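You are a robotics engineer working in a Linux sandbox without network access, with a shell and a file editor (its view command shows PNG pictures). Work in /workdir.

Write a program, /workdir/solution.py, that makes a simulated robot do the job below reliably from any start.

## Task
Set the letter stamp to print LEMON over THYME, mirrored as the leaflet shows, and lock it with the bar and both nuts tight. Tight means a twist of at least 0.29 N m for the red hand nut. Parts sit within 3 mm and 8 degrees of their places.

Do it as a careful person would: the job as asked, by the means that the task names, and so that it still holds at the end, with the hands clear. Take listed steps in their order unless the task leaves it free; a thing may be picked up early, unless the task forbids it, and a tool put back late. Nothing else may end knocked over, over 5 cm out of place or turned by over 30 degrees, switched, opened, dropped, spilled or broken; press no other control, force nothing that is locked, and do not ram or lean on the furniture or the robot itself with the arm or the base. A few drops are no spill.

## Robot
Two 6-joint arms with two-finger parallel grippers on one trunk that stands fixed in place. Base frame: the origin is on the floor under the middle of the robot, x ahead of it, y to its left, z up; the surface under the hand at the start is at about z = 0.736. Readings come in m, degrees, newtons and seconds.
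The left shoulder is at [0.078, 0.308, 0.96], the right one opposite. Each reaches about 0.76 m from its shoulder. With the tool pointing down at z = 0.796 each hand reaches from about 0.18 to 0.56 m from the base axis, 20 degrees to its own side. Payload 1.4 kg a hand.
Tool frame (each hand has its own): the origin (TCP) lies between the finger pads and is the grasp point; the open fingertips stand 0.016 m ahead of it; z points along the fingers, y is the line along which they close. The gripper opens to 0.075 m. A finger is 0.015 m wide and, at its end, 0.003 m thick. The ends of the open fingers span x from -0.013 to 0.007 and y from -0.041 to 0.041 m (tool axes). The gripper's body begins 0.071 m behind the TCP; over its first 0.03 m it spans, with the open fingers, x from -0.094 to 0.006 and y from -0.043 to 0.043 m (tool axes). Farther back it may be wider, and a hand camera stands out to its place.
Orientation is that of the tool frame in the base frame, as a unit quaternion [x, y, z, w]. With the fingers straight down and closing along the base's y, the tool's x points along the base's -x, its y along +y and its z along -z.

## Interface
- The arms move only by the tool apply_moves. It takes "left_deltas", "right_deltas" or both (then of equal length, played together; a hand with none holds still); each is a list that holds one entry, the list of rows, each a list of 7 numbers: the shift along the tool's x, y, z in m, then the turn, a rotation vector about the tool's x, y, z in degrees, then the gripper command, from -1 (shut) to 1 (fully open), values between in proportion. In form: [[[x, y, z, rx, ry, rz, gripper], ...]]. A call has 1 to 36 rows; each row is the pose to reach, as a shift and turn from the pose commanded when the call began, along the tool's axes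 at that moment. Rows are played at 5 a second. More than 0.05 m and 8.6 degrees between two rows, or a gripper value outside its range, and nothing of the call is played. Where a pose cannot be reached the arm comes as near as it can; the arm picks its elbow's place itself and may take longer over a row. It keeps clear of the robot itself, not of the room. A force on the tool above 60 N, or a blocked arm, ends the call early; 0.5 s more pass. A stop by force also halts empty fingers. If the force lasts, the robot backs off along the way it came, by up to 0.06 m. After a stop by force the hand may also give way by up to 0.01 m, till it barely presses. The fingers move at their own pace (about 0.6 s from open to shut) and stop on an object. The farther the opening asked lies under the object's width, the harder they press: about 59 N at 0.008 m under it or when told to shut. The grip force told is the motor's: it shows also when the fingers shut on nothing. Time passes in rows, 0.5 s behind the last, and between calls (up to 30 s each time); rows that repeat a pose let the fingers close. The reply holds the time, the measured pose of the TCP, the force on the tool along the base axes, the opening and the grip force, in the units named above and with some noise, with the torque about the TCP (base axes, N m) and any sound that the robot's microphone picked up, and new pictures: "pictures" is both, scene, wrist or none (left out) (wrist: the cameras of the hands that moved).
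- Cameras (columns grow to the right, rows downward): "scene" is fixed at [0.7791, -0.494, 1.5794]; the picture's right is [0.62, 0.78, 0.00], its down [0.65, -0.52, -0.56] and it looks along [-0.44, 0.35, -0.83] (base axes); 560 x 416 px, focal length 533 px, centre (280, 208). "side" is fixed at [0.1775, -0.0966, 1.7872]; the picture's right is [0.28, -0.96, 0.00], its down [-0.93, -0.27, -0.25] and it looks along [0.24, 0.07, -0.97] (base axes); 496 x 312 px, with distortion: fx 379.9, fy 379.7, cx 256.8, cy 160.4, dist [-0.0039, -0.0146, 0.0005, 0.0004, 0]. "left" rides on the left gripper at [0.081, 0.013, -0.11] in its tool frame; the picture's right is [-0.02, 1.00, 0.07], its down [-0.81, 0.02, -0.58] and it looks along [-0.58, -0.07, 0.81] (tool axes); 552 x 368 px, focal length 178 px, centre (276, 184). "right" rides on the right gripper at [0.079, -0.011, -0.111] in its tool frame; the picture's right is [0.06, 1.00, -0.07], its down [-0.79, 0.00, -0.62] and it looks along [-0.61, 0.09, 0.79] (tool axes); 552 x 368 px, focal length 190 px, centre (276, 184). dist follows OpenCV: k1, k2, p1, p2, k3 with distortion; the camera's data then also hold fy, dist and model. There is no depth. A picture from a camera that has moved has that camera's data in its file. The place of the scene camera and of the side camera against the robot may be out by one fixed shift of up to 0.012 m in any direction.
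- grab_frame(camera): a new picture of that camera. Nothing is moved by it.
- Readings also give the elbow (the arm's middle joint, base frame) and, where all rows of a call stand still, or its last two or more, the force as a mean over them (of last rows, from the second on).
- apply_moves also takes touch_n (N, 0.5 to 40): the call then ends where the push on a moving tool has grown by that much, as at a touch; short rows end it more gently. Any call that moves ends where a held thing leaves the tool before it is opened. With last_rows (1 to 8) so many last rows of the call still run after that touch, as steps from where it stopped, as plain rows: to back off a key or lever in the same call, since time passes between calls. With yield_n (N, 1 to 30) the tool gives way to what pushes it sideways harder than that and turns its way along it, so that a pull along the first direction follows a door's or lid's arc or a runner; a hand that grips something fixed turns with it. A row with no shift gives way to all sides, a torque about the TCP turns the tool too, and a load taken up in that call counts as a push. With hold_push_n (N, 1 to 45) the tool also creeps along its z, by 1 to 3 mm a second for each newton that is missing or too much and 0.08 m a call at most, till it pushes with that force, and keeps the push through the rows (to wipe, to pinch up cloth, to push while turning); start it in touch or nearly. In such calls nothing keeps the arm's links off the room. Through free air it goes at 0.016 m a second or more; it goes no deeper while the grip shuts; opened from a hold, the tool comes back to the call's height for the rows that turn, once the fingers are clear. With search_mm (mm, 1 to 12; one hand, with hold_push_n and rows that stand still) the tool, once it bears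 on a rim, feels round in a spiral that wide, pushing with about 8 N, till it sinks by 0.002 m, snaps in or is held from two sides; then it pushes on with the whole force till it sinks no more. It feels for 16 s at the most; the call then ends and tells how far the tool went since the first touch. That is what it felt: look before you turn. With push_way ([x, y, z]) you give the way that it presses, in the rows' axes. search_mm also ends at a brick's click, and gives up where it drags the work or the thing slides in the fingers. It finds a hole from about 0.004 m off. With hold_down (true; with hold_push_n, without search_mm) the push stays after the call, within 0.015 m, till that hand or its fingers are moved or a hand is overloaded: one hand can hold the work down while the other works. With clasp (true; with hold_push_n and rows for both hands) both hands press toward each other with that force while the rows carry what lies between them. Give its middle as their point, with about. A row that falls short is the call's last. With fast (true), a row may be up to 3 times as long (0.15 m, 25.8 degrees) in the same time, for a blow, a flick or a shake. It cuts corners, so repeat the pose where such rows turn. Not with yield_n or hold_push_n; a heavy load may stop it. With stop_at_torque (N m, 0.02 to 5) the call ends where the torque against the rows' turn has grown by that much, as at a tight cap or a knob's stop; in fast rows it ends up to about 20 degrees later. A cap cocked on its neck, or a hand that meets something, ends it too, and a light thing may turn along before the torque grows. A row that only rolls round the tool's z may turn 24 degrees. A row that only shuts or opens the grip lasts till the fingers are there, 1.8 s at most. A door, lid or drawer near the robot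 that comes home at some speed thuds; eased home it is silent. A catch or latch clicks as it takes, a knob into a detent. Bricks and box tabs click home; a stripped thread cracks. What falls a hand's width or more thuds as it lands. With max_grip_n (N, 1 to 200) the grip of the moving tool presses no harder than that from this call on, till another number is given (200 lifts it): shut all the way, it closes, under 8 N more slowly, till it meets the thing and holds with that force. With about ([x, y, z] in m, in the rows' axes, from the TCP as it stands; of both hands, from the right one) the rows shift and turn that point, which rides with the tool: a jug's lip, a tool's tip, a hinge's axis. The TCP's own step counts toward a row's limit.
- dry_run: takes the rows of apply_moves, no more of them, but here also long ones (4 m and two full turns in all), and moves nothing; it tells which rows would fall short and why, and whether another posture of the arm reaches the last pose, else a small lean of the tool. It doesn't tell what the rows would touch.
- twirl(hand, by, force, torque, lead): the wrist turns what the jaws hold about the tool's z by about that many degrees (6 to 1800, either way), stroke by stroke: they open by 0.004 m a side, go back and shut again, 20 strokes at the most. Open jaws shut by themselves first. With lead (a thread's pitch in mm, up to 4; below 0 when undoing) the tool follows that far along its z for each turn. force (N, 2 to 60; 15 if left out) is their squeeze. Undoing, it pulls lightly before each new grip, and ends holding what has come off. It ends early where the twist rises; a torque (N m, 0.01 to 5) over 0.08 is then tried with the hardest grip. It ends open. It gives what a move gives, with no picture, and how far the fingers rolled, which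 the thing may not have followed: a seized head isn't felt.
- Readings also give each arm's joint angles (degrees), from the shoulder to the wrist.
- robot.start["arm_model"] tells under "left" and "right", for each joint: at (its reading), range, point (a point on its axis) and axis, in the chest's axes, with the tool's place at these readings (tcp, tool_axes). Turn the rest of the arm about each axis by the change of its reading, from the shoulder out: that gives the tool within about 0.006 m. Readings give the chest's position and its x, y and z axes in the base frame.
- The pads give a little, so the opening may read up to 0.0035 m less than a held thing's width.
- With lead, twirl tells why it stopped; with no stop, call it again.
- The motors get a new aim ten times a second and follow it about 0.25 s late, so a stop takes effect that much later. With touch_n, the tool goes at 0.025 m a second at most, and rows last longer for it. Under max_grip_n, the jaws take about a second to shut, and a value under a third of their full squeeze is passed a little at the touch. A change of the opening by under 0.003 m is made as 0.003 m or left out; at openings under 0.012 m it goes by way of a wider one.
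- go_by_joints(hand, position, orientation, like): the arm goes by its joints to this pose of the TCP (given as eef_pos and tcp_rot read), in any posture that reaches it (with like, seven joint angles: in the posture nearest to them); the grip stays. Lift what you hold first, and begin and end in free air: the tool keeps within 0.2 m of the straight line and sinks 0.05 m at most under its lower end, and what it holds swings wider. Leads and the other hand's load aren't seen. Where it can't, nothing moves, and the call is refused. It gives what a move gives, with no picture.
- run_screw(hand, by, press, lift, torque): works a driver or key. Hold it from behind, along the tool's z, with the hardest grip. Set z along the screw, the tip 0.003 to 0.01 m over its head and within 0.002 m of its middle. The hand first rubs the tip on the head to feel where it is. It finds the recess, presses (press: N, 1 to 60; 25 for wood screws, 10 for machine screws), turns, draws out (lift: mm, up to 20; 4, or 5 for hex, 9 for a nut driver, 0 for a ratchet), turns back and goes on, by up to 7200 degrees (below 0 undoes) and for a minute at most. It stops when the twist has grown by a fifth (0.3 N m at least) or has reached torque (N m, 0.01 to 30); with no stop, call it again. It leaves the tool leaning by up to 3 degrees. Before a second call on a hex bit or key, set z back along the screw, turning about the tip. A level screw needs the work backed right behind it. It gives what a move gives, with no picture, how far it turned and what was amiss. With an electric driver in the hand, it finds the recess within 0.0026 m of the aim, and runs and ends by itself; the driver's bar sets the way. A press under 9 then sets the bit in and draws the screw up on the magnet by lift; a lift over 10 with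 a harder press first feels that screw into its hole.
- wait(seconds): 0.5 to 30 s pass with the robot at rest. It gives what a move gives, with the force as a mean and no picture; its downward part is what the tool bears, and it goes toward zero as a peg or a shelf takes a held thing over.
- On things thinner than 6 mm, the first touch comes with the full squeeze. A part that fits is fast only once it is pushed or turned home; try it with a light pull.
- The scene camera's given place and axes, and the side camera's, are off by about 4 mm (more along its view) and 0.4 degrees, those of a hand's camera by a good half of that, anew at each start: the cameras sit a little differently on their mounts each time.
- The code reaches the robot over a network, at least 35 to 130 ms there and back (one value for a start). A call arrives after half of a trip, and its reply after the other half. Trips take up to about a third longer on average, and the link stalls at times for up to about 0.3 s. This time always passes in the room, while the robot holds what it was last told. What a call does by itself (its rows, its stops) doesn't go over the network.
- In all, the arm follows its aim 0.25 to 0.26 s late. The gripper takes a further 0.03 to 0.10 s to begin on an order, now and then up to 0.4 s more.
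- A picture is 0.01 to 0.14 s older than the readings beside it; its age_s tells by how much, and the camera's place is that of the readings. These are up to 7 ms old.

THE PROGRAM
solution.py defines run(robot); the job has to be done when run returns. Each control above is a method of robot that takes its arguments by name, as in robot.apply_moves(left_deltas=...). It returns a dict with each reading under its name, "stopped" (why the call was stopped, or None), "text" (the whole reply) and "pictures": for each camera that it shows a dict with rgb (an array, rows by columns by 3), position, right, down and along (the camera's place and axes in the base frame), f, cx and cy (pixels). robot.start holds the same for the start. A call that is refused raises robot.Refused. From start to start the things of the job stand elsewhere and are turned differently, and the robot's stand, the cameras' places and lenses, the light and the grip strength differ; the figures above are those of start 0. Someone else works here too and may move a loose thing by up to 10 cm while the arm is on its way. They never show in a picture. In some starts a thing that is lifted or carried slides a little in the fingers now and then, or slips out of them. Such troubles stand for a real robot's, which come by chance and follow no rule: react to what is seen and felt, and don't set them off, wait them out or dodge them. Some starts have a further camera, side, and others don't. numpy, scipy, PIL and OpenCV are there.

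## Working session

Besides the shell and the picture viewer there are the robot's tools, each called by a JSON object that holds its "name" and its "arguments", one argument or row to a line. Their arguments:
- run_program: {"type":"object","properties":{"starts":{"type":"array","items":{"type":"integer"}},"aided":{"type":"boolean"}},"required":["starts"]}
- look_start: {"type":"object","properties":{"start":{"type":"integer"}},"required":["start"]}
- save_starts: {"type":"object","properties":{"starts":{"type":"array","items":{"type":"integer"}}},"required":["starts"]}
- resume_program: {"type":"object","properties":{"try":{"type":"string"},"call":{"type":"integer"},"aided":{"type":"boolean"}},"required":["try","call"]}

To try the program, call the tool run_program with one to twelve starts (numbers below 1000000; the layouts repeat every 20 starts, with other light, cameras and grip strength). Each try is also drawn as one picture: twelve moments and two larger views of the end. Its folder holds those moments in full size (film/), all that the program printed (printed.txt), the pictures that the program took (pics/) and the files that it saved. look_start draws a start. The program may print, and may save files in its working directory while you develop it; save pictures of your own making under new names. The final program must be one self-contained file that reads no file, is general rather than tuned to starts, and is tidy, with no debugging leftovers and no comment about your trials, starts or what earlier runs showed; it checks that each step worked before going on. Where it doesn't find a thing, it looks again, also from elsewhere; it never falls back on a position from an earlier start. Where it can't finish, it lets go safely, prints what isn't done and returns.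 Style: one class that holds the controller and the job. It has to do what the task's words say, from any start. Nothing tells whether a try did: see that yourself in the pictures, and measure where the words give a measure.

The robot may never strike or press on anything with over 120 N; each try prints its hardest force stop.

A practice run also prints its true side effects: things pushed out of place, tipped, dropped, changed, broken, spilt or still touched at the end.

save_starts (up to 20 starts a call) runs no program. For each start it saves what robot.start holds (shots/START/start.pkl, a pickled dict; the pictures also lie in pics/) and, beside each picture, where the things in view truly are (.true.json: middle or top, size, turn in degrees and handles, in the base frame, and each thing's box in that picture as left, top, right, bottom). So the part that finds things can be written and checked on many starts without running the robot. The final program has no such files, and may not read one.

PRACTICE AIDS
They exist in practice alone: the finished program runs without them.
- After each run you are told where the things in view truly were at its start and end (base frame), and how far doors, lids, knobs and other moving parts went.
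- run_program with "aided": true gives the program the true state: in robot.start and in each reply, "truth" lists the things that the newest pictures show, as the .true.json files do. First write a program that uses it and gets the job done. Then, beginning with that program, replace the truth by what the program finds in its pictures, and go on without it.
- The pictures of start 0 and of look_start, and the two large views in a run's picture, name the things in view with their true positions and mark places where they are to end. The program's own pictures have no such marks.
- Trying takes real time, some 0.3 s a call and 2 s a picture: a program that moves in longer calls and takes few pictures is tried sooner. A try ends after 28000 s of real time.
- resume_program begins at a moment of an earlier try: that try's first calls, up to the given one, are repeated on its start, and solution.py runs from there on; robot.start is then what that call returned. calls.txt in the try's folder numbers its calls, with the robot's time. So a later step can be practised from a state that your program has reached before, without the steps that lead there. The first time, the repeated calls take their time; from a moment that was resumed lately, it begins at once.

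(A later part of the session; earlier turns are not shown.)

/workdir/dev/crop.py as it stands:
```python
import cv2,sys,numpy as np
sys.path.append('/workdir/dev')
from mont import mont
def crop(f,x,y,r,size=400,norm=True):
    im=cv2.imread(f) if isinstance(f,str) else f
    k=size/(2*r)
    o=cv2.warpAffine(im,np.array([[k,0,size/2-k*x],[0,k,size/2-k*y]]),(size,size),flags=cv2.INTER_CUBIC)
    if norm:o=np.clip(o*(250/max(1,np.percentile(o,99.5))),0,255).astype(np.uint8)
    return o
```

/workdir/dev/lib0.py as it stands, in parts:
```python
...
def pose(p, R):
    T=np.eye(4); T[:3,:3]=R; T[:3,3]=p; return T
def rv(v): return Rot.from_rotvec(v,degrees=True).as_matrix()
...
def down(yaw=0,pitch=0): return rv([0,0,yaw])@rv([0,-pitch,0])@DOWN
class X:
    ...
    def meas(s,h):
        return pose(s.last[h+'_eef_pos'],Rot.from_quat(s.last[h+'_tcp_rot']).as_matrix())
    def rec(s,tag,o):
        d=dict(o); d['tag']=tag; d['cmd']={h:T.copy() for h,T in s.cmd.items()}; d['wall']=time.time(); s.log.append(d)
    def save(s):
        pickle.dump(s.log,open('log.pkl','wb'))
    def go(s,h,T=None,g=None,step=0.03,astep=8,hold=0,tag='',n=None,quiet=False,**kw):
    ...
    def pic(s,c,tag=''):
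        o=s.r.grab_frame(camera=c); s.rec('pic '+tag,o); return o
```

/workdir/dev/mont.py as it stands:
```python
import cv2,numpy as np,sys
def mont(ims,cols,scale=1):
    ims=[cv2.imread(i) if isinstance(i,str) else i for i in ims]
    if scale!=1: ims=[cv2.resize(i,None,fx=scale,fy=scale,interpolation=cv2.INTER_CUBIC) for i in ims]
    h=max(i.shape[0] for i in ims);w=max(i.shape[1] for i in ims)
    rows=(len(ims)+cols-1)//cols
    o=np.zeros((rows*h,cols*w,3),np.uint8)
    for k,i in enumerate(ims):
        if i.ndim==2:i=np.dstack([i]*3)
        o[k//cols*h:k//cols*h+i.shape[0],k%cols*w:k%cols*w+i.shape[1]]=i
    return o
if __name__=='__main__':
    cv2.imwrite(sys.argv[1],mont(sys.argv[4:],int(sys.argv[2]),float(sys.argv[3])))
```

View /workdir/dev/a.png

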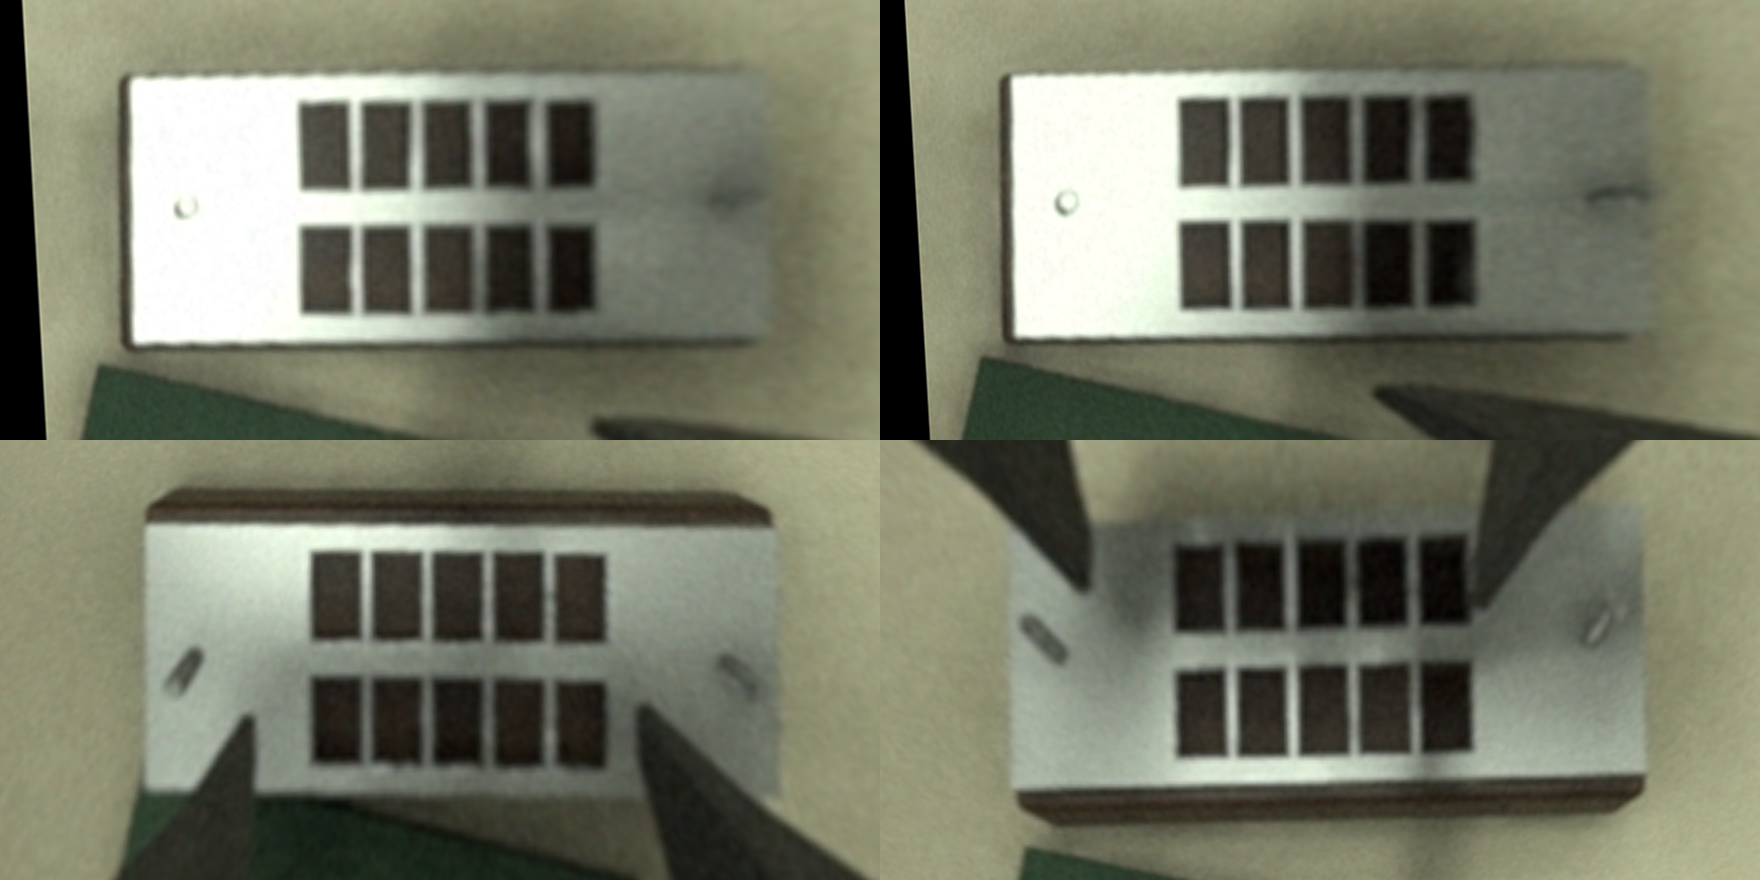

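```bash
cd /workdir && python3 -c "
import pickle,numpy as np
L=pickle.load(open('runs/003_start0/log.pkl','rb'))
for i in list(range(1,9))+list(range(64,83)):
    print(i,round(L[i]['wall']-L[i-1]['wall'],2),L[i].get('t'),len(L[i]['pictures']),end=' | ')
"
cat >> dev/lib0.py <<'E'
    def truth(s,name,near=None):
        c=[t for t in s.last['truth'] if name in t['name']]
        if near is not None: c.sort(key=lambda t:np.linalg.norm(np.array(t['centre'][:2])-near[:2]))
        return c[0]
    def show(s,name,h='right'):
        t=s.truth(name,s.meas(h)[:3,3]); print('    truth',name,t['centre'],t['yaw'],t['tilt'],t['foot_top_z'],'tcp',s.last[h+'_eef_pos'])
    def rows(s,h,Ts,tag='',**kw):
        I=np.linalg.inv(s.cmd[h]); rows=[]
        for T in Ts:
            D=I@T; rows.append([*map(float,D[:3,3]),*map(float,Rot.from_matrix(D[:3,:3]).as_rotvec(degrees=True)),float(s.g[h])])
        o=s.r.apply_moves(**{h+'_deltas':[rows]},**kw)
        s.last=o; s.cmd[h]=T.copy(); s.rec(tag,o); M=s.meas(h)
        print(len(s.log)-1,tag,h,'t',o['t'],'cmd',np.round(T[:3,3]*1000,1),'err',np.round((M[:3,3]-T[:3,3])*1000,1),np.round(Rot.from_matrix(M[:3,:3]@T[:3,:3].T).as_rotvec(degrees=True),1),'F',o[h+'_ft_force'],o['stopped'] or '')
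        return o
    def fk(s,h,q):
        m=s.r.start['arm_model'][h]; T=np.eye(4)
        for i,j in enumerate((0,1,3,4,5,6)):
            a=np.array(m['axis'][j]); R=rv(a/np.linalg.norm(a)*(q[i]-m['at'][j])); p=np.array(m['point'][j]); T=T@pose(p-R@p,R)
        return pose([0,0,.96],np.eye(3))@T@pose(m['tcp'],Rot.from_matrix(np.array(m['tool_axes']).T).as_matrix())
    def q(s,h): return np.array(s.last[h+'_joint angles'])[[0,1,3,4,5,6]]
    def dither(s,h,amp,n,T=None,**kw):
        q=s.q(h); I=np.linalg.inv(s.fk(h,q)); T=s.cmd[h] if T is None else T
        return s.rows(h,[T@I@s.fk(h,q+np.array(amp)*(-1)**k*(1-k/n)) for k in range(n+1)],tag='dither%d'%n,**kw)
    def extra(s,o):
        print('   >>',[l for l in o['text'].split('\n') if not l.startswith(('left_','chest','right_elbow','right joints'))])
E
cat > dev/e2.py <<'E'
def run(robot):
    x=X(robot)
    try:
        h='right'
        rng=np.random.default_rng(0)
        for amp,n in (([.5,.5,.5,1.5,1.5,2],8),([.5,.5,.5,1.5,1.5,2],16),([1,1,1,3,3,4],16),([1,1,1,3,3,4],30)):
            for k in range(5):
                x.go(h,pose(np.array([0.42,-0.2,0.85])+rng.uniform(-.02,.02,3),down(rng.uniform(-20,20))),hold=3)
                x.dither(h,amp,n)
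        A=[.5,.5,.5,1.5,1.5,2]
        x.go(h,pose([0.339,-0.328,0.82],down(88-180)),g=0)
        x.dither(h,A,12,pictures='wrist')
        x.go(h,pose([0.339,-0.328,0.762],down(88-180)),step=.005,hold=2,pictures='wrist')
        x.extra(x.go(h,g=-1,hold=3,max_grip_n=30)); x.show('letter e')
        x.go(h,pose([0.339,-0.328,0.83],down(88-180)),pictures='wrist'); x.show('letter e')
        Rs=rv([0,0,13]); P=np.array([0.448,-0.168,0])+Rs@[0.031,0.0158,0.805]
        x.go(h,pose(P+[0,0,.025],down(13)))
        x.go(h,pose(P+[0,0,.005],down(13)))
        C=P.copy()
        for k in range(2):
            x.dither(h,A,12,pose(C,down(13)),pictures='wrist'); x.show('letter e')
            C[:2]+=P[:2]-x.truth('letter e',P)['centre'][:2]
        for z in range(802,778,-3):
            C[2]=z/1000; x.go(h,pose(C,down(13)),hold=2); x.show('letter e')
        x.pic('right')
        x.extra(x.go(h,hold=4,hold_push_n=8,search_mm=3,pictures='wrist')); x.show('letter e')
        x.go(h,hold=2); x.show('letter e')
        x.go(h,g=-0.35,hold=2); x.show('letter e')
        x.go(h,pose(P+[0,0,.025],down(13)),pictures='wrist'); x.show('letter e')
    finally:
        x.save()
E
cat dev/lib0.py dev/e2.py > solution.py
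```

```text
1 1.76 2.0 1 | 2 0.97 3.0 1 | 3 1.35 4.8 1 | 4 1.64 6.9 2 | 5 0.43 None 1 | 6 0.56 7.9 0 | 7 0.56 8.7 0 | 8 0.53 9.6 0 | 64 0.54 55.1 0 | 65 0.51 55.9 0 | 66 2.63 59.5 1 | 67 1.92 62.5 0 | 68 2.14 65.5 1 | 69 1.67 67.5 1 | 70 1.1 68.5 1 | 71 2.48 71.6 1 | 72 1.56 73.0 1 | 73 1.23 74.0 2 | 74 0.91 75.2 0 | 75 2.19 77.7 1 | 76 2.0 80.6 0 | 77 1.31 81.8 1 | 78 0.72 82.8 0 | 79 1.25 84.6 0 | 80 0.97 85.4 1 | 81 0.63 86.2 0 | 82 1.92 88.0 1 | 
```

{"name": "run_program", "arguments": {
  "starts": [0],
  "aided": true
}}

```text
start 0: the program crashed; ended at 51 s after 22 calls; force stops 0; side effects: none; picture: runs/004_start0/film.png
truly, at the start (base frame, m): letter stamp block middle [0.448, -0.168, 0.759], turned 13.0 degrees; letter l block middle [0.328, -0.05, 0.752], turned 63.0 degrees; letter e block middle [0.446, 0.005, 0.752], turned -38.0 degrees; letter m block middle [0.471, -0.073, 0.752], turned 161.0 degrees; letter o block middle [0.52, -0.031, 0.752], turned 110.0 degrees; letter n block middle [0.423, 0.264, 0.756], turned 131.0 degrees; letter t block middle [0.41, -0.036, 0.752], turned -160.0 degrees; letter h block middle [0.328, 0.016, 0.752], turned -36.0 degrees; letter y block middle [0.556, 0.106, 0.752], turned -44.0 degrees; letter m block middle [0.509, -0.432, 0.752], turned -114.0 degrees; letter e block middle [0.339, -0.328, 0.752], turned 88.0 degrees; brass lock bar middle [0.266, -0.101, 0.74], turned -86.0 degrees; red hand nut middle [0.418, 0.339, 0.742], turned 141.0 degrees; red hand nut middle [0.277, -0.267, 0.742], turned 25.0 degrees; short type mat middle [0.446, -0.315, 0.738], turned -90.0 degrees; letter r block middle [0.48, 0.185, 0.756], turned -88.0 degrees
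truly, at the end (base frame, m): letter stamp block middle [0.448, -0.168, 0.759], turned 13.0 degrees; letter l block middle [0.328, -0.05, 0.752], turned 63.0 degrees; letter e block middle [0.446, 0.005, 0.752], turned -38.0 degrees; letter m block middle [0.471, -0.073, 0.752], turned 161.0 degrees; letter o block middle [0.52, -0.031, 0.752], turned 110.0 degrees; letter n block middle [0.423, 0.264, 0.756], turned 131.0 degrees; letter t block middle [0.41, -0.036, 0.752], turned -160.0 degrees; letter h block middle [0.328, 0.016, 0.752], turned -36.0 degrees; letter y block middle [0.556, 0.106, 0.752], turned -44.0 degrees; letter m block middle [0.509, -0.432, 0.752], turned -114.0 degrees; letter e block middle [0.339, -0.328, 0.752], turned 88.0 degrees; brass lock bar middle [0.266, -0.101, 0.74], turned -86.0 degrees; red hand nut middle [0.418, 0.339, 0.742], turned 141.0 degrees; red hand nut middle [0.277, -0.267, 0.742], turned 25.0 degrees; short type mat middle [0.446, -0.315, 0.738], turned -90.0 degrees; letter stamp leaflet middle [0.723, -0.104, 0.877], turned -85.0 degrees
8 right t 17.9 cmd [ 434.3 -218.7  859.2] err [-0.5 -0.  -0.4] [-0.2  0.  -0.1] F [-6.0, -1.2, -0.9] 
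9  right t 19.4 cmd [ 434.5 -198.3  842. ] err [-1.4 -0.2  1.3] [-0.2  0.1 -0.8] F [-4.7, -1.4, 1.2] op 0.0752 0.0 
10 dither8 right t 21.9 cmd [ 434.5 -198.3  842. ] err [ 0.8 -0.1  1.1] [-0.2 -0.2 -0.1] F [-8.3, -2.6, 0.6] 
11  right t 23.5 cmd [ 401.1 -215.   856.8] err [-0.7  1.  -1.1] [-0.2  0.3 -0.5] F [1.8, 1.0, -2.8] op 0.0752 0.3 
12 dither16 right t 27.5 cmd [ 401.1 -215.   856.8] err [0.2 1.  0.4] [-0.1 -0.  -0. ] F [3.0, 0.8, -0.3] 
13  right t 29.1 cmd [ 424.6 -204.7  869.9] err [1.7 0.3 0.6] [ 0.1 -0.3 -0.6] F [-3.1, -1.4, 1.3] op 0.0752 0.0 
14 dither16 right t 33.1 cmd [ 424.6 -204.7  869.9] err [ 0.5  0.5 -0.1] [-0.  -0.   0.1] F [-6.7, -2.4, -1.2] 
15  right t 35.0 cmd [ 427.4 -194.   857.5] err [-0.4 -0.7  2.2] [0.  0.3 0.8] F [-4.4, -1.5, 1.4] op 0.0752 0.0 
16 dither16 right t 39.0 cmd [ 427.4 -194.   857.5] err [2.1 0.5 0.9] [-0.  -0.3 -0.1] F [1.4, 0.1, 1.3] 
17  right t 40.4 cmd [ 405.4 -191.1  851. ] err [-0.8 -0.9 -1. ] [-0.3  0.8  0.6] F [8.7, 1.5, -0.5] op 0.0752 0.0 
18 dither16 right t 44.4 cmd [ 405.4 -191.1  851. ] err [-0.6  0.2 -0.1] [-0.1  0.2  0. ] F [-2.7, -0.5, -0.7] 
19  right t 45.8 cmd [ 419.4 -184.4  867.4] err [ 0.1  1.2 -0.5] [ 0.1 -0.5 -0.6] F [-8.6, -2.1, -0.8] op 0.0752 0.0 
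20 dither16 right t 49.8 cmd [ 419.4 -184.4  867.4] err [-0.7  0.1 -0.8] [ 0. -0. -0.] F [4.6, 0.6, 0.4] 
21  right t 51.2 cmd [ 422.9 -207.1  853.8] err [-1.  -0.2  1.1] [ 0.   0.1 -0.5] F [-0.5, 0.4, 3.1] op 0.0752 0.2 
Traceback (most recent call last):
  File "solution.py", line 70, in run
    x.dither(h,amp,n)
    ~~~~~~~~^^^^^^^^^
  File "solution.py", line 59, in dither
    return s.rows(h,[T@I@s.fk(h,q+np.array(amp)*(-1)**k*(1-k/n)) for k in range(n+1)],tag='dither%d'%n,**kw)
           ~~~~~~^^^^^^^^^^^^^^^^^^^^^^^^^^^^^^^^^^^^^^^^^^^^^^^^^^^^^^^^^^^^^^^^^^^^^^^^^^^^^^^^^^^^^^^^^^^
  File "solution.py", line 47, in rows
    o=s.r.apply_moves(**{h+'_deltas':[rows]},**kw)
Refused: row 2 steps farther than a row can; nothing moved
```

```bash
cd /workdir && python3 - <<'E'
s=open('dev/e2.py').read()
s=s.replace("(([.5,.5,.5,1.5,1.5,2],8),([.5,.5,.5,1.5,1.5,2],16),([1,1,1,3,3,4],16),([1,1,1,3,3,4],30))","()")
open('dev/e2.py','w').write(s)
E
cat dev/lib0.py dev/e2.py > solution.py
```

```text
(no output)
```

{"name": "run_program", "arguments": {
  "starts": [0],
  "aided": true
}}

```text
start 0: the program ran to its end; ended at 55 s after 22 calls; force stops 0; side effects: none; picture: runs/005_start0/film.png
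truly, at the start (base frame, m): letter stamp block middle [0.448, -0.168, 0.759], turned 13.0 degrees; letter l block middle [0.328, -0.05, 0.752], turned 63.0 degrees; letter e block middle [0.446, 0.005, 0.752], turned -38.0 degrees; letter m block middle [0.471, -0.073, 0.752], turned 161.0 degrees; letter o block middle [0.52, -0.031, 0.752], turned 110.0 degrees; letter n block middle [0.423, 0.264, 0.756], turned 131.0 degrees; letter t block middle [0.41, -0.036, 0.752], turned -160.0 degrees; letter h block middle [0.328, 0.016, 0.752], turned -36.0 degrees; letter y block middle [0.556, 0.106, 0.752], turned -44.0 degrees; letter m block middle [0.509, -0.432, 0.752], turned -114.0 degrees; letter e block middle [0.339, -0.328, 0.752], turned 88.0 degrees; brass lock bar middle [0.266, -0.101, 0.74], turned -86.0 degrees; red hand nut middle [0.418, 0.339, 0.742], turned 141.0 degrees; red hand nut middle [0.277, -0.267, 0.742], turned 25.0 degrees; short type mat middle [0.446, -0.315, 0.738], turned -90.0 degrees; letter r block middle [0.48, 0.185, 0.756], turned -88.0 degrees
truly, at the end (base frame, m): letter stamp block middle [0.448, -0.168, 0.759], turned 13.0 degrees; letter l block middle [0.328, -0.05, 0.752], turned 63.0 degrees; letter e block middle [0.446, 0.005, 0.752], turned -38.0 degrees; letter m block middle [0.471, -0.073, 0.752], turned 161.0 degrees; letter o block middle [0.52, -0.031, 0.752], turned 110.0 degrees; letter n block middle [0.423, 0.264, 0.756], turned 131.0 degrees; letter t block middle [0.41, -0.036, 0.752], turned -160.0 degrees; letter h block middle [0.328, 0.016, 0.752], turned -36.0 degrees; letter y block middle [0.556, 0.106, 0.752], turned -44.0 degrees; letter m block middle [0.509, -0.432, 0.752], turned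 -114.0 degrees; letter e block middle [0.483, -0.144, 0.772], turned -167.0 degrees; brass lock bar middle [0.266, -0.101, 0.74], turned -86.0 degrees; red hand nut middle [0.418, 0.339, 0.742], turned 141.0 degrees; red hand nut middle [0.277, -0.267, 0.742], turned 25.0 degrees; short type mat middle [0.446, -0.315, 0.738], turned -90.0 degrees; letter stamp leaflet middle [0.723, -0.104, 0.877], turned -85.0 degrees
72.  -143.9  796. ] err [-1.6 -0.1  1.5] [-0.3  0.3 -0.1] F [1.8, 0.7, 1.3] op 0.014 30.1 
    truth letter e [0.472, -0.147, 0.786] -167.0 1 [0.771, 0.802] tcp [0.4704, -0.144, 0.7975]
13  right t 29.1 cmd [ 472.  -143.9  793. ] err [-0.2 -0.4  2.8] [-0.3  0.2 -0.1] F [0.6, 0.0, 3.0] op 0.014 29.8 
    truth letter e [0.473, -0.147, 0.785] -167.0 1 [0.769, 0.8] tcp [0.4718, -0.1443, 0.7958]
14  right t 30.3 cmd [ 472.  -143.9  790. ] err [-0.2 -0.4  2. ] [-0.3  0.2 -0.1] F [-3.1, -1.6, 3.3] op 0.014 29.4 
    truth letter e [0.473, -0.147, 0.781] -167.0 1 [0.766, 0.797] tcp [0.4718, -0.1443, 0.792]
15  right t 31.5 cmd [ 472.  -143.9  787. ] err [-0.2 -0.7  4.6] [-0.3  0.2 -0.3] F [7.4, 3.3, 8.0] op 0.014 29.4 
    truth letter e [0.473, -0.147, 0.781] -167.0 1 [0.766, 0.797] tcp [0.4718, -0.1446, 0.7916]
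16  right t 32.8 cmd [ 472.  -143.9  784. ] err [-0.5 -0.7  7. ] [-0.2  0.3 -0.1] F [-2.5, -1.2, 9.5] op 0.014 29.2 
    truth letter e [0.473, -0.147, 0.781] -167.0 1 [0.766, 0.797] tcp [0.4715, -0.1446, 0.791]
17  right t 34.0 cmd [ 472.  -143.9  781. ] err [-0.7 -0.2  9.4] [-0.2  0.3 -0.1] F [4.0, 1.0, 14.7] op 0.014 29.6 
    truth letter e [0.473, -0.147, 0.781] -167.0 1 [0.766, 0.797] tcp [0.4713, -0.1441, 0.7904]
19  right t 50.9 cmd [ 472.  -143.9  781. ] err [ 1.1 -2.   9.4] [-0.4  2.8 -0.6] F [1.2, 2.9, 12.7] op 0.014 29.7 
   >> ['t: 50.9', 'right_eef_pos: [0.4731, -0.1459, 0.7904]', 'right_tcp_rot: [-0.108, 0.994, -0.001, -0.025]', 'right_ft_force: [1.2, 2.9, 12.7]', 'right_mean force: [-1.36, -0.37, 10.64]', 'right_torque: [-0.21, 0.15, 0.03]', 'right_opening: 0.014', 'right_grasp_force: 29.7', 'right_joint angles: [19.5, 61.0, 0.0, 56.5, 65.3, 89.5, 7.2]', 'the right tool went since the first touch: [0.0006, 0.0, -0.0002]']
    truth letter e [0.473, -0.147, 0.781] -167.0 4 [0.765, 0.797] tcp [0.4731, -0.1459, 0.7904]
20  right t 52.2 cmd [ 472.  -143.9  781. ] err [ 1.1 -2.1  9.4] [-0.4  2.8 -0.7] F [2.1, 1.6, 12.7] op 0.014 29.7 
    truth letter e [0.473, -0.147, 0.781] -167.0 4 [0.765, 0.797] tcp [0.4731, -0.146, 0.7904]
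21  right t 53.4 cmd [ 472.  -143.9  781. ] err [10.7  0.1  1.6] [ 0.2  0.3 -0.8] F [2.0, 0.9, 1.8] op 0.024 0.1 
    truth letter e [0.483, -0.144, 0.772] -167.0 90 [0.766, 0.779] tcp [0.4827, -0.1438, 0.7826]
22  right t 54.5 cmd [ 474.7 -145.6  830. ] err [12.1  2.6 -3.2] [ 0.5 -0.2 -0.7] F [-1.1, 0.6, -3.5] op 0.024 0.0 
    truth letter e [0.483, -0.144, 0.772] -167.0 90 [0.766, 0.779] tcp [0.4868, -0.143, 0.8268]
```

```bash
cd /workdir && head -22 runs/005_start0/printed.txt | cut -c1-170; python3 -c "
import sys,glob;sys.path.append('dev')
from crop import *
F=sorted(glob.glob('runs/005_start0/pics/*_right.png'))[1:]
print(F)
cv2.imwrite('dev/a.png',mont([crop(f,275,150,50) for f in F],4))"
```

```text
1  right t 3.0 cmd [ 339. -328.  820.] err [-5.3  1.4  1.6] [0.3 0.5 1.7] F [-0.4, 0.3, 2.9] op 0.038 0.1 
2 dither12 right t 6.2 cmd [ 339. -328.  820.] err [-0.6  0.6 -0.2] [-0.1  0.1 -0.1] F [-0.2, -1.7, 0.1] 
3  right t 9.6 cmd [ 339. -328.  762.] err [-0.1  0.3  2. ] [-0.1  0.2 -0.1] F [0.0, -0.4, 3.3] op 0.038 0.0 
4  right t 12.0 cmd [ 339. -328.  762.] err [ 0.  -0.1  1.1] [-0.1  0.2 -0.3] F [-0.7, 0.3, 1.6] op 0.014 29.4 
   >> ['t: 12.0', 'right_eef_pos: [0.339, -0.3281, 0.7631]', 'right_tcp_rot: [0.721, 0.693, -0.002, -0.001]', 'right_ft_force: [-0.7, 0.3, 1.6]', 'right_mean force: [-1.9
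    truth letter e [0.341, -0.328, 0.752] 88.0 2 [0.736, 0.768] tcp [0.339, -0.3281, 0.7631]
5  right t 13.3 cmd [ 339. -328.  830.] err [ 2.9 -1.4  0. ] [-0.2 -0.3 -0.3] F [3.1, 0.7, -2.8] op 0.014 29.8 
    truth letter e [0.343, -0.328, 0.818] 88.0 1 [0.803, 0.834] tcp [0.3419, -0.3294, 0.83]
6  right t 16.9 cmd [ 474.7 -145.6  830. ] err [3.9 2.6 0.4] [ 0.4 -0.9 -1.2] F [-10.4, -3.3, 0.1] op 0.014 29.5 
7  right t 17.8 cmd [ 474.7 -145.6  810. ] err [-0.6  0.1  4.1] [ 0.1  0.2 -0.6] F [-0.5, -0.1, 3.2] op 0.014 29.4 
8 dither12 right t 21.0 cmd [ 474.7 -145.6  805. ] err [0.4 0.1 0.4] [-0.1 -0.  -0.1] F [4.4, 2.0, -0.1] 
    truth letter e [0.476, -0.148, 0.794] -167.0 1 [0.778, 0.809] tcp [0.4751, -0.1455, 0.8054]
9 dither12 right t 24.2 cmd [ 473.3 -143.3  805. ] err [1.3 0.5 0.6] [-0.2 -0.1 -0. ] F [-3.6, -1.7, -0.7] 
    truth letter e [0.476, -0.145, 0.794] -167.0 1 [0.778, 0.809] tcp [0.4746, -0.1428, 0.8056]
10  right t 25.5 cmd [ 472.  -143.9  802. ] err [-1.  -0.5 -0.7] [-0.3  0.4 -0.1] F [6.2, 2.3, 0.1] op 0.014 29.7 
    truth letter e [0.472, -0.147, 0.79] -167.0 1 [0.774, 0.805] tcp [0.471, -0.1444, 0.8013]
11  right t 26.7 cmd [ 472.  -143.9  799. ] err [-1.2 -0.7  0.5] [-0.3  0.4 -0.1] F [7.0, 2.5, 1.2] op 0.014 29.7 
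    truth letter e [0.472, -0.147, 0.788] -167.0 1 [0.772, 0.803] tcp [0.4708, -0.1446, 0.7995]
12  right t 27.9 cmd [ 472.  -143.9  796. ] err [-1.6 -0.1  1.5] [-0.3  0.3 -0.1] F [1.8, 0.7, 1.3] op 0.014 30.1 
    truth letter e [0.472, -0.147, 0.786] -167.0 1 [0.771, 0.802] tcp [0.4704, -0.144, 0.7975]
13  right t 29.1 cmd [ 472.  -143.9  793. ] err [-0.2 -0.4  2.8] [-0.3  0.2 -0.1] F [0.6, 0.0, 3.0] op 0.014 29.8 
    truth letter e [0.473, -0.147, 0.785] -167.0 1 [0.769, 0.8] tcp [0.4718, -0.1443, 0.7958]
['runs/005_start0/pics/002_right.png', 'runs/005_start0/pics/004_right.png', 'runs/005_start0/pics/007_right.png', 'runs/005_start0/pics/011_right.png', 'runs/005_start0/pics/012_right.png', 'runs/005_start0/pics/023_right.png', 'runs/005_start0/pics/024_right.png', 'runs/005_start0/pics/028_right.png']
```

View /workdir/dev/a.png

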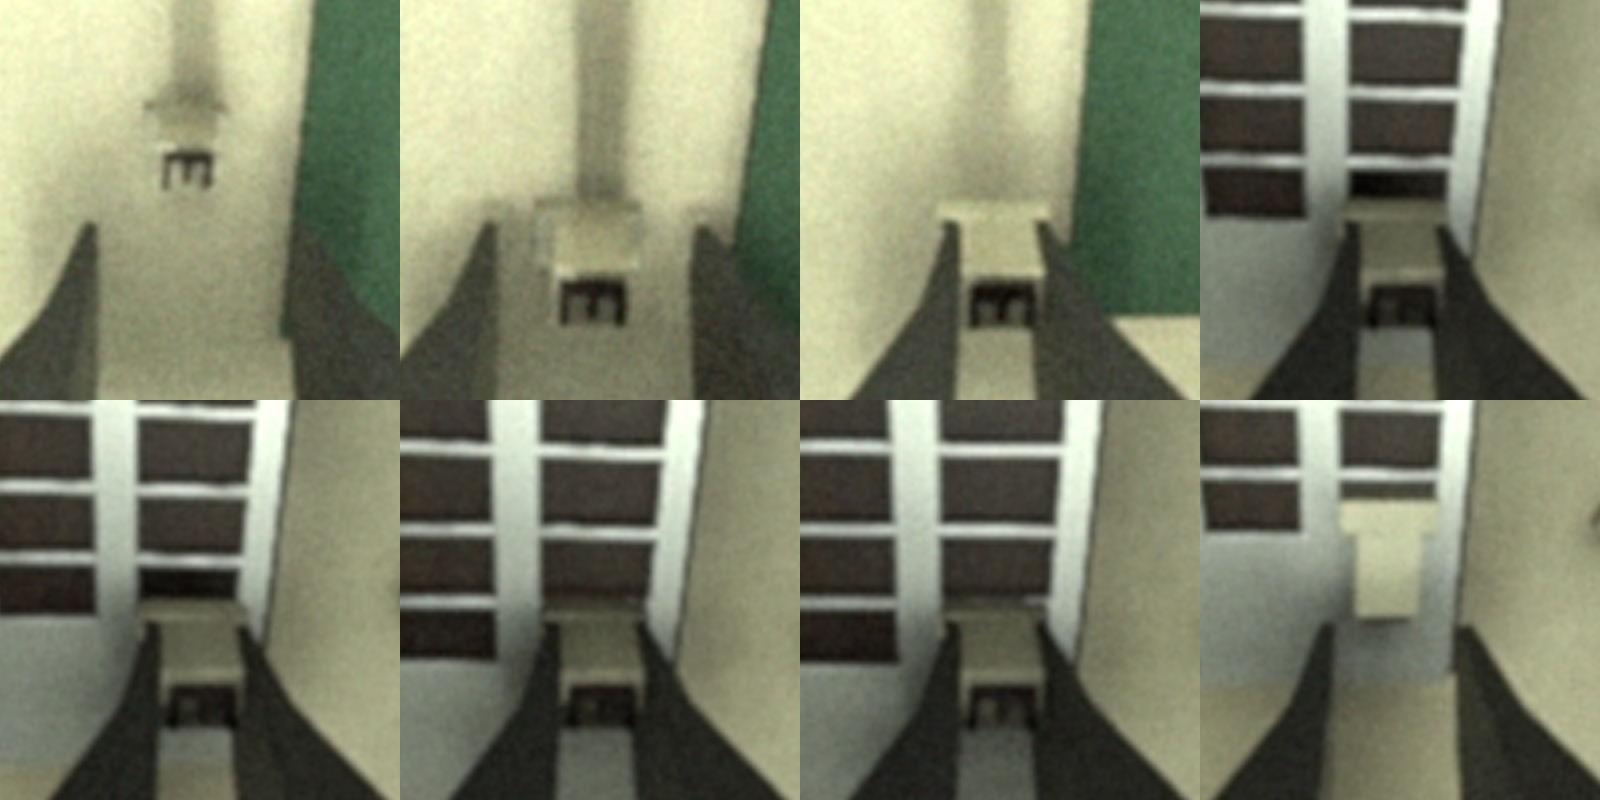

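```bash
cd /workdir && cat > dev/e3.py <<'E'
def run(robot):
    x=X(robot)
    try:
        h='right'
        A=[.5,.5,.5,1.5,1.5,2]
        Rs=rv([0,0,13]); S=np.array([0.448,-0.168,0])
        def wig(C,yaw,r,n=24,**kw):
            Ts=[pose(C+[r*np.sin(np.pi*k/n)*np.cos(1.3*k),r*np.sin(np.pi*k/n)*np.sin(1.3*k),0],down(yaw)) for k in range(1,n+1)]
            x.rows(h,Ts,tag='wig',**kw)
        x.go(h,pose([0.2623,-0.048,0.80],down(94)),g=0)
        x.dither(h,A,8,pictures='wrist')
        x.go(h,pose([0.2623,-0.048,0.75],down(94)),step=.005,hold=2,pictures='wrist')
        x.go(h,g=-1,hold=3); x.show('bar')
        x.go(h,pose([0.2623,-0.048,0.83],down(94)),step=.015,pictures='both'); x.show('bar')
        C=S+Rs@[0.053,0,0.808]; yaw=13
        x.go(h,pose(C+[0,0,.022],down(13)))
        for k in range(3):
            x.dither(h,A,8,pose(C,down(yaw)),pictures='both'); x.show('bar')
            t=x.truth('bar'); C[:2]+=.7*(S[:2]-t['centre'][:2])
        for z in (800,796,793,790,785,780,777):
            C[2]=z/1000; wig(C,yaw,.003,12); x.show('bar')
        x.pic('right')
        x.go(h,x.meas(h),hold=1)
        x.go(h,g=-0.2,hold=2); x.show('bar')
        x.go(h,pose(C+[0,0,.06],down(13)),pictures='both'); x.show('bar'); x.show('stamp block')
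        N=np.array([0.277,-0.267,0.80])
        x.go(h,pose(N,down(25)),g=0.2)
        x.dither(h,A,8,pictures='wrist')
        N[2]=0.751
        x.go(h,pose(N,down(25)),step=.005,hold=2,pictures='wrist')
        x.go(h,g=-1,hold=3); x.show('nut')
        N[2]=0.83
        x.go(h,pose(N,down(25)),step=.015,pictures='both'); x.show('nut')
        P=S+Rs@[-0.067,0,0.806]; C=P.copy()
        x.go(h,pose(C+[0,0,.022],down(13)))
        for k in range(3):
            x.dither(h,A,8,pose(C,down(yaw)),pictures='both'); x.show('nut')
            t=x.truth('nut',P); C[:2]+=.7*(P[:2]-t['centre'][:2])
        for z in (800,797,794,792):
            C[2]=z/1000; wig(C,yaw,.003,12); x.show('nut')
        x.pic('right')
        for k in range(6):
            o=robot.twirl(hand=h,by=360,lead=1.0,torque=0.33); x.last=o; x.rec('twirl',o); x.extra(o); x.show('nut'); x.show('stamp block'); x.pic('right')
    finally:
        x.save()
E
cat dev/lib0.py dev/e3.py > solution.py
```

```text
(no output)
```

{"name": "run_program", "arguments": {
  "starts": [0],
  "aided": true
}}

```text
start 0: the program ran to its end; ended at 232 s after 46 calls; force stops 0; side effects: ls nut1 is still touched; picture: runs/006_start0/film.png
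truly, at the start (base frame, m): letter stamp block middle [0.448, -0.168, 0.759], turned 13.0 degrees; letter l block middle [0.328, -0.05, 0.752], turned 63.0 degrees; letter e block middle [0.446, 0.005, 0.752], turned -38.0 degrees; letter m block middle [0.471, -0.073, 0.752], turned 161.0 degrees; letter o block middle [0.52, -0.031, 0.752], turned 110.0 degrees; letter n block middle [0.423, 0.264, 0.756], turned 131.0 degrees; letter t block middle [0.41, -0.036, 0.752], turned -160.0 degrees; letter h block middle [0.328, 0.016, 0.752], turned -36.0 degrees; letter y block middle [0.556, 0.106, 0.752], turned -44.0 degrees; letter m block middle [0.509, -0.432, 0.752], turned -114.0 degrees; letter e block middle [0.339, -0.328, 0.752], turned 88.0 degrees; brass lock bar middle [0.266, -0.101, 0.74], turned -86.0 degrees; red hand nut middle [0.418, 0.339, 0.742], turned 141.0 degrees; red hand nut middle [0.277, -0.267, 0.742], turned 25.0 degrees; short type mat middle [0.446, -0.315, 0.738], turned -90.0 degrees; letter r block middle [0.48, 0.185, 0.756], turned -88.0 degrees
truly, at the end (base frame, m): letter stamp block middle [0.461, -0.174, 0.759], turned 16.0 degrees; letter l block middle [0.328, -0.05, 0.752], turned 63.0 degrees; letter e block middle [0.446, 0.005, 0.752], turned -38.0 degrees; letter m block middle [0.471, -0.073, 0.752], turned 161.0 degrees; letter o block middle [0.52, -0.031, 0.752], turned 110.0 degrees; letter n block middle [0.423, 0.264, 0.756], turned 131.0 degrees; letter t block middle [0.41, -0.036, 0.752], turned -160.0 degrees; letter h block middle [0.328, 0.016, 0.752], turned -36.0 degrees; letter y block middle [0.556, 0.106, 0.752], turned -44.0 degrees; letter m block middle [0.509, -0.432, 0.752], turned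 -114.0 degrees; letter e block middle [0.339, -0.328, 0.752], turned 88.0 degrees; brass lock bar middle [0.461, -0.175, 0.77], turned -164.0 degrees; red hand nut middle [0.418, 0.339, 0.742], turned 141.0 degrees; red hand nut middle [0.397, -0.193, 0.784], turned -76.0 degrees; short type mat middle [0.446, -0.317, 0.738], turned -89.0 degrees; letter a block middle [0.41, 0.135, 0.756], turned -95.0 degrees
no room for the strokes']
    truth nut [0.395, -0.181, 0.784] -75.0 0 [0.778, 0.79] tcp [0.3943, -0.1814, 0.7922]
    truth stamp block [0.46, -0.166, 0.759] 13.0 0 [0.736, 0.782] tcp [0.3943, -0.1814, 0.7922]
   >> ['t: 156.9', 'right_eef_pos: [0.3952, -0.1866, 0.7913]', 'right_tcp_rot: [0.799, 0.601, 0.012, -0.018]', 'right_ft_force: [3.8, 2.1, 0.4]', 'right_torque: [-0.12, -0.08, -0.04]', 'right_opening: 0.0232', 'right_grasp_force: 12.5', 'right_joint angles: [11.2, 26.8, 0.0, 118.1, 34.7, 87.5, 117.2]', 'fingers rolled: 3.0', 'strokes: 3', 'stopped: the arm has no room for the strokes']
    truth nut [0.397, -0.183, 0.784] -75.0 0 [0.778, 0.79] tcp [0.3952, -0.1866, 0.7913]
    truth stamp block [0.461, -0.167, 0.759] 14.0 0 [0.736, 0.782] tcp [0.3952, -0.1866, 0.7913]
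   >> ['t: 180.4', 'right_eef_pos: [0.397, -0.1886, 0.791]', 'right_tcp_rot: [0.803, 0.596, 0.016, -0.026]', 'right_ft_force: [-3.4, 1.1, 0.2]', 'right_torque: [0.01, -0.06, 0.07]', 'right_opening: 0.0232', 'right_grasp_force: 12.1', 'right_joint angles: [10.4, 27.1, 0.0, 117.9, 34.6, 86.6, 117.3]', 'fingers rolled: 3.0', 'strokes: 3', 'stopped: the arm has no room for the strokes']
    truth nut [0.398, -0.186, 0.784] -75.0 0 [0.778, 0.79] tcp [0.397, -0.1886, 0.791]
    truth stamp block [0.463, -0.169, 0.759] 15.0 0 [0.736, 0.782] tcp [0.397, -0.1886, 0.791]
   >> ['t: 205.8', 'right_eef_pos: [0.3962, -0.1877, 0.7914]', 'right_tcp_rot: [0.721, 0.692, 0.021, -0.024]', 'right_ft_force: [5.9, 0.5, 0.4]', 'right_torque: [-0.08, -0.02, 0.09]', 'right_opening: 0.024', 'right_grasp_force: 12.9', 'right_joint angles: [9.8, 28.7, 0.0, 115.3, 35.5, 86.4, 102.2]', 'fingers rolled: 3.0', 'strokes: 3', 'stopped: the arm has no room for the strokes']
    truth nut [0.397, -0.192, 0.784] -76.0 0 [0.778, 0.79] tcp [0.3962, -0.1877, 0.7914]
    truth stamp block [0.461, -0.173, 0.759] 16.0 0 [0.736, 0.782] tcp [0.3962, -0.1877, 0.7914]
   >> ['t: 231.6', 'right_eef_pos: [0.3983, -0.1891, 0.7916]', 'right_tcp_rot: [0.805, 0.592, 0.021, -0.028]', 'right_ft_force: [-1.2, 0.5, 0.2]', 'right_torque: [0.02, -0.04, 0.03]', 'right_opening: 0.0232', 'right_grasp_force: 16.2', 'right_joint angles: [10.0, 27.0, 0.0, 118.1, 34.3, 86.1, 117.4]', 'fingers rolled: 3.0', 'strokes: 3', 'stopped: the arm has no room for the strokes']
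    truth nut [0.397, -0.193, 0.784] -76.0 0 [0.778, 0.79] tcp [0.3983, -0.1891, 0.7916]
    truth stamp block [0.461, -0.174, 0.759] 16.0 0 [0.736, 0.782] tcp [0.3983, -0.1891, 0.7916]
```

```bash
cd /workdir && grep -v ">>" runs/006_start0/printed.txt | cut -c1-150 | head -60; python3 -c "
import sys,glob;sys.path.append('dev')
from crop import *
F=sorted(glob.glob('runs/006_start0/pics/*_right.png'))[1:]
print(len(F))
cv2.imwrite('dev/a.png',mont([crop(f,275,110,110,330) for f in [F[i] for i in (1,2,5,6,7)]]+[crop(f,275,150,45,330) for f in [F[i] for i in (9,10,13,14,-1)]],5))"
```

```text
1  right t 3.0 cmd [262.3 -48.  800. ] err [-4.4 -1.6  1.1] [-0.3  0.7 -1.4] F [-3.5, -4.3, 1.9] op 0.038 0.1 
2 dither8 right t 5.4 cmd [262.3 -48.  800. ] err [-0.5 -0.3  0.3] [-0.2 -0.  -0.2] F [0.7, 0.3, 0.9] 
3  right t 8.6 cmd [262.3 -48.  750. ] err [-0.3 -0.8  3.8] [-0.2  0.1 -0.3] F [-0.7, 1.5, 8.0] op 0.038 0.0 
4  right t 10.3 cmd [262.3 -48.  750. ] err [3.5 0.7 3.4] [-0.3 -0.8 -0.2] F [-2.7, -4.1, 7.9] op 0.0144 59.1 
    truth bar [0.274, -0.101, 0.741] -86.0 1 [0.736, 0.745] tcp [0.2658, -0.0473, 0.7534]
5  right t 12.2 cmd [262.3 -48.  830. ] err [ 2.   2.7 -3.7] [ 0.3 -0.5 -0. ] F [-0.1, 0.6, -5.2] op 0.0144 59.3 
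    truth bar [0.272, -0.099, 0.812] -86.0 1 [0.808, 0.816] tcp [0.2643, -0.0453, 0.8263]
6  right t 15.0 cmd [ 499.6 -156.1  830. ] err [ 7.8  0.4 -1. ] [ 0.5 -2.   1.4] F [-8.7, -2.6, 0.0] op 0.0144 58.9 
7 dither8 right t 17.5 cmd [ 499.6 -156.1  808. ] err [ 1.5  0.4 -1.4] [ 0.1 -0.5 -0. ] F [-9.3, -2.5, -1.8] 
    truth bar [0.454, -0.17, 0.793] -166.0 0 [0.79, 0.797] tcp [0.5011, -0.1557, 0.8066]
8 dither8 right t 20.0 cmd [ 495.4 -154.7  808. ] err [ 1.2 -0.1 -3. ] [-0.2 -0.3 -0. ] F [8.9, 2.9, -2.4] 
    truth bar [0.449, -0.169, 0.792] -166.0 0 [0.787, 0.796] tcp [0.4966, -0.1548, 0.805]
9 dither8 right t 22.4 cmd [ 494.7 -154.   808. ] err [ 1.7 -0.5 -0.6] [ 0.1 -0.5 -0.1] F [5.8, 2.9, -1.7] 
    truth bar [0.449, -0.168, 0.794] -167.0 0 [0.79, 0.798] tcp [0.4964, -0.1545, 0.8074]
10 wig right t 25.4 cmd [ 494. -154.  800.] err [ 2.8  0.1 -0.7] [ 0.1 -0.7 -0.1] F [5.6, 2.0, -0.2] 
    truth bar [0.449, -0.168, 0.786] -167.0 0 [0.782, 0.79] tcp [0.4968, -0.1539, 0.7993]
11 wig right t 28.4 cmd [ 494. -154.  796.] err [1.6 0.5 0.4] [-0.1 -0.5 -0.1] F [3.9, 1.6, -0.6] 
    truth bar [0.448, -0.168, 0.784] -167.0 0 [0.78, 0.787] tcp [0.4956, -0.1535, 0.7964]
12 wig right t 31.4 cmd [ 494. -154.  793.] err [ 1.9  1.  -1. ] [-0.1 -0.5 -0. ] F [7.1, 2.5, -1.4] 
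    truth bar [0.449, -0.167, 0.779] -167.0 0 [0.775, 0.782] tcp [0.4959, -0.153, 0.792]
13 wig right t 34.6 cmd [ 494. -154.  790.] err [ 1.  -0.2 -1.7] [-0.1 -0.4 -0.1] F [6.7, 2.4, -1.4] 
    truth bar [0.447, -0.168, 0.775] -167.0 0 [0.771, 0.779] tcp [0.495, -0.1542, 0.7883]
14 wig right t 37.6 cmd [ 494. -154.  785.] err [2.1 0.7 0.1] [ 0.1 -0.6 -0. ] F [2.2, 0.1, 1.1] 
    truth bar [0.449, -0.167, 0.772] -167.0 0 [0.768, 0.776] tcp [0.4961, -0.1533, 0.7851]
15 wig right t 40.6 cmd [ 494. -154.  780.] err [ 1.2 -0.   2.3] [-0.1 -0.4 -0.1] F [9.4, 3.6, 4.4] 
    truth bar [0.448, -0.168, 0.77] -167.0 0 [0.766, 0.774] tcp [0.4952, -0.154, 0.7823]
16 wig right t 43.6 cmd [ 494. -154.  777.] err [1.  0.3 4.4] [-0.1 -0.1 -0.1] F [4.0, 1.0, 7.5] 
    truth bar [0.447, -0.168, 0.77] -167.0 0 [0.766, 0.774] tcp [0.495, -0.1537, 0.7814]
18  right t 44.8 cmd [ 495.  -153.7  781.4] err [ 0.2 -0.3  1. ] [0. 0. 0.] F [-11.9, -3.9, 2.2] op 0.0144 59.0 
19  right t 46.6 cmd [ 495.  -153.7  781.4] err [0.3 0.1 1.5] [-0.1 -0.1  0. ] F [11.2, 2.9, 2.7] op 0.0304 0.1 
    truth bar [0.448, -0.168, 0.77] -167.0 0 [0.766, 0.773] tcp [0.4953, -0.1536, 0.7829]
20  right t 47.6 cmd [ 494. -154.  837.] err [ 6.2  3.6 -3.5] [ 0.3 -1.2  0.1] F [-2.5, -2.0, -0.8] op 0.0304 0.1 
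    truth bar [0.448, -0.168, 0.77] -167.0 0 [0.766, 0.773] tcp [0.5002, -0.1504, 0.8335]
    truth stamp block [0.447, -0.168, 0.759] 13.0 0 [0.736, 0.782] tcp [0.5002, -0.1504, 0.8335]
21  right t 50.0 cmd [ 277. -267.  800.] err [-4.2  0.1  0.8] [-0.5  1.4 -1. ] F [3.2, 0.9, -2.9] op 0.0452 0.1 
22 dither8 right t 52.5 cmd [ 277. -267.  800.] err [-1.5 -0.1  0. ] [-0.2  0.2  0.1] F [-1.2, -1.3, -0.5] 
23  right t 55.5 cmd [ 277. -267.  751.] err [-1.  -0.2  1.6] [-0.2  0.4 -0. ] F [-0.7, 0.8, 4.8] op 0.0456 0.5 
24  right t 57.1 cmd [ 277. -267.  751.] err [-0.2 -0.6  1.8] [-0.2  0.3 -0.2] F [3.9, 2.0, 2.7] op 0.0224 59.3 
    truth nut [0.278, -0.268, 0.742] 25.0 0 [0.736, 0.748] tcp [0.2768, -0.2676, 0.7528]
25  right t 58.9 cmd [ 277. -267.  830.] err [ 2.7  0.5 -1.9] [-0.1 -0.6 -0. ] F [1.1, -0.6, -3.8] op 0.0224 59.6 
    truth nut [0.28, -0.268, 0.818] 25.0 1 [0.812, 0.824] tcp [0.2797, -0.2665, 0.8281]
26  right t 60.5 cmd [ 382.7 -183.1  828. ] err [ 3.7 -0.8  0.3] [ 0.4 -1.2  1. ] F [-4.5, -2.6, 0.6] op 0.0224 59.1 
27 dither8 right t 62.9 cmd [ 382.7 -183.1  806. ] err [ 0.9 -0.  -0.4] [-0.   0.1 -0.1] F [0.5, 1.1, 0.2] 
    truth nut [0.384, -0.186, 0.795] 13.0 0 [0.789, 0.801] tcp [0.3836, -0.1831, 0.8056]
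28 dither8 right t 65.3 cmd [ 381.8 -181.   806. ] err [-0.2 -0.7 -1.3] [-0.2  0.3 -0. ] F [-3.7, -1.8, -0.5] 
    truth nut [0.382, -0.184, 0.794] 13.0 0 [0.788, 0.8] tcp [0.3816, -0.1817, 0.8047]
29 dither8 right t 67.8 cmd [ 382.3 -180.4  806. ] err [ 0.1 -0.8 -1. ] [-0.2  0.1 -0.3] F [6.4, 3.0, -1.2] 
    truth nut [0.382, -0.183, 0.794] 13.0 1 [0.788, 0.8] tcp [0.3824, -0.1812, 0.805]
30 wig right t 70.8 cmd [ 382.8 -180.4  800. ] err [0.4 0.2 0.2] [-0.2 -0.1 -0.1] F [2.3, -0.3, 1.9] 
    truth nut [0.384, -0.183, 0.79] 13.0 1 [0.784, 0.796] tcp [0.3832, -0.1802, 0.8002]
31 wig right t 73.8 cmd [ 382.8 -180.4  797. ] err [-1.2 -0.9 -0.1] [-0.3  0.3 -0.1] F [0.2, -0.7, 1.3] 
    truth nut [0.382, -0.184, 0.787] 13.0 1 [0.781, 0.793] tcp [0.3816, -0.1813, 0.7969]
32 wig right t 76.8 cmd [ 382.8 -180.4  794. ] err [-0.4  0.2  0.8] [-0.1  0.2 -0.1] F [6.2, 2.2, 3.7] 
    truth nut [0.383, -0.183, 0.785] 13.0 0 [0.779, 0.791] tcp [0.3824, -0.1802, 0.7948]
33 wig right t 79.8 cmd [ 382.8 -180.4  792. ] err [-1.4 -0.4  2.3] [-0.2  0.6 -0.1] F [-0.6, 0.6, 4.8] 
    truth nut [0.382, -0.183, 0.785] 13.0 0 [0.779, 0.791] tcp [0.3814, -0.1808, 0.7943]
    truth nut [0.392, -0.178, 0.784] -75.0 0 [0.778, 0.79] tcp [0.3918, -0.1772, 0.7911]
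    truth stamp block [0.457, -0.164, 0.759] 12.0 0 [0.736, 0.782] tcp [0.3918, -0.1772, 0.7911]
    truth nut [0.395, -0.181, 0.784] -75.0 0 [0.778, 0.79] tcp [0.3943, -0.1814, 0.7922]
    truth stamp block [0.46, -0.166, 0.759] 13.0 0 [0.736, 0.782] tcp [0.3943, -0.1814, 0.7922]
21
```

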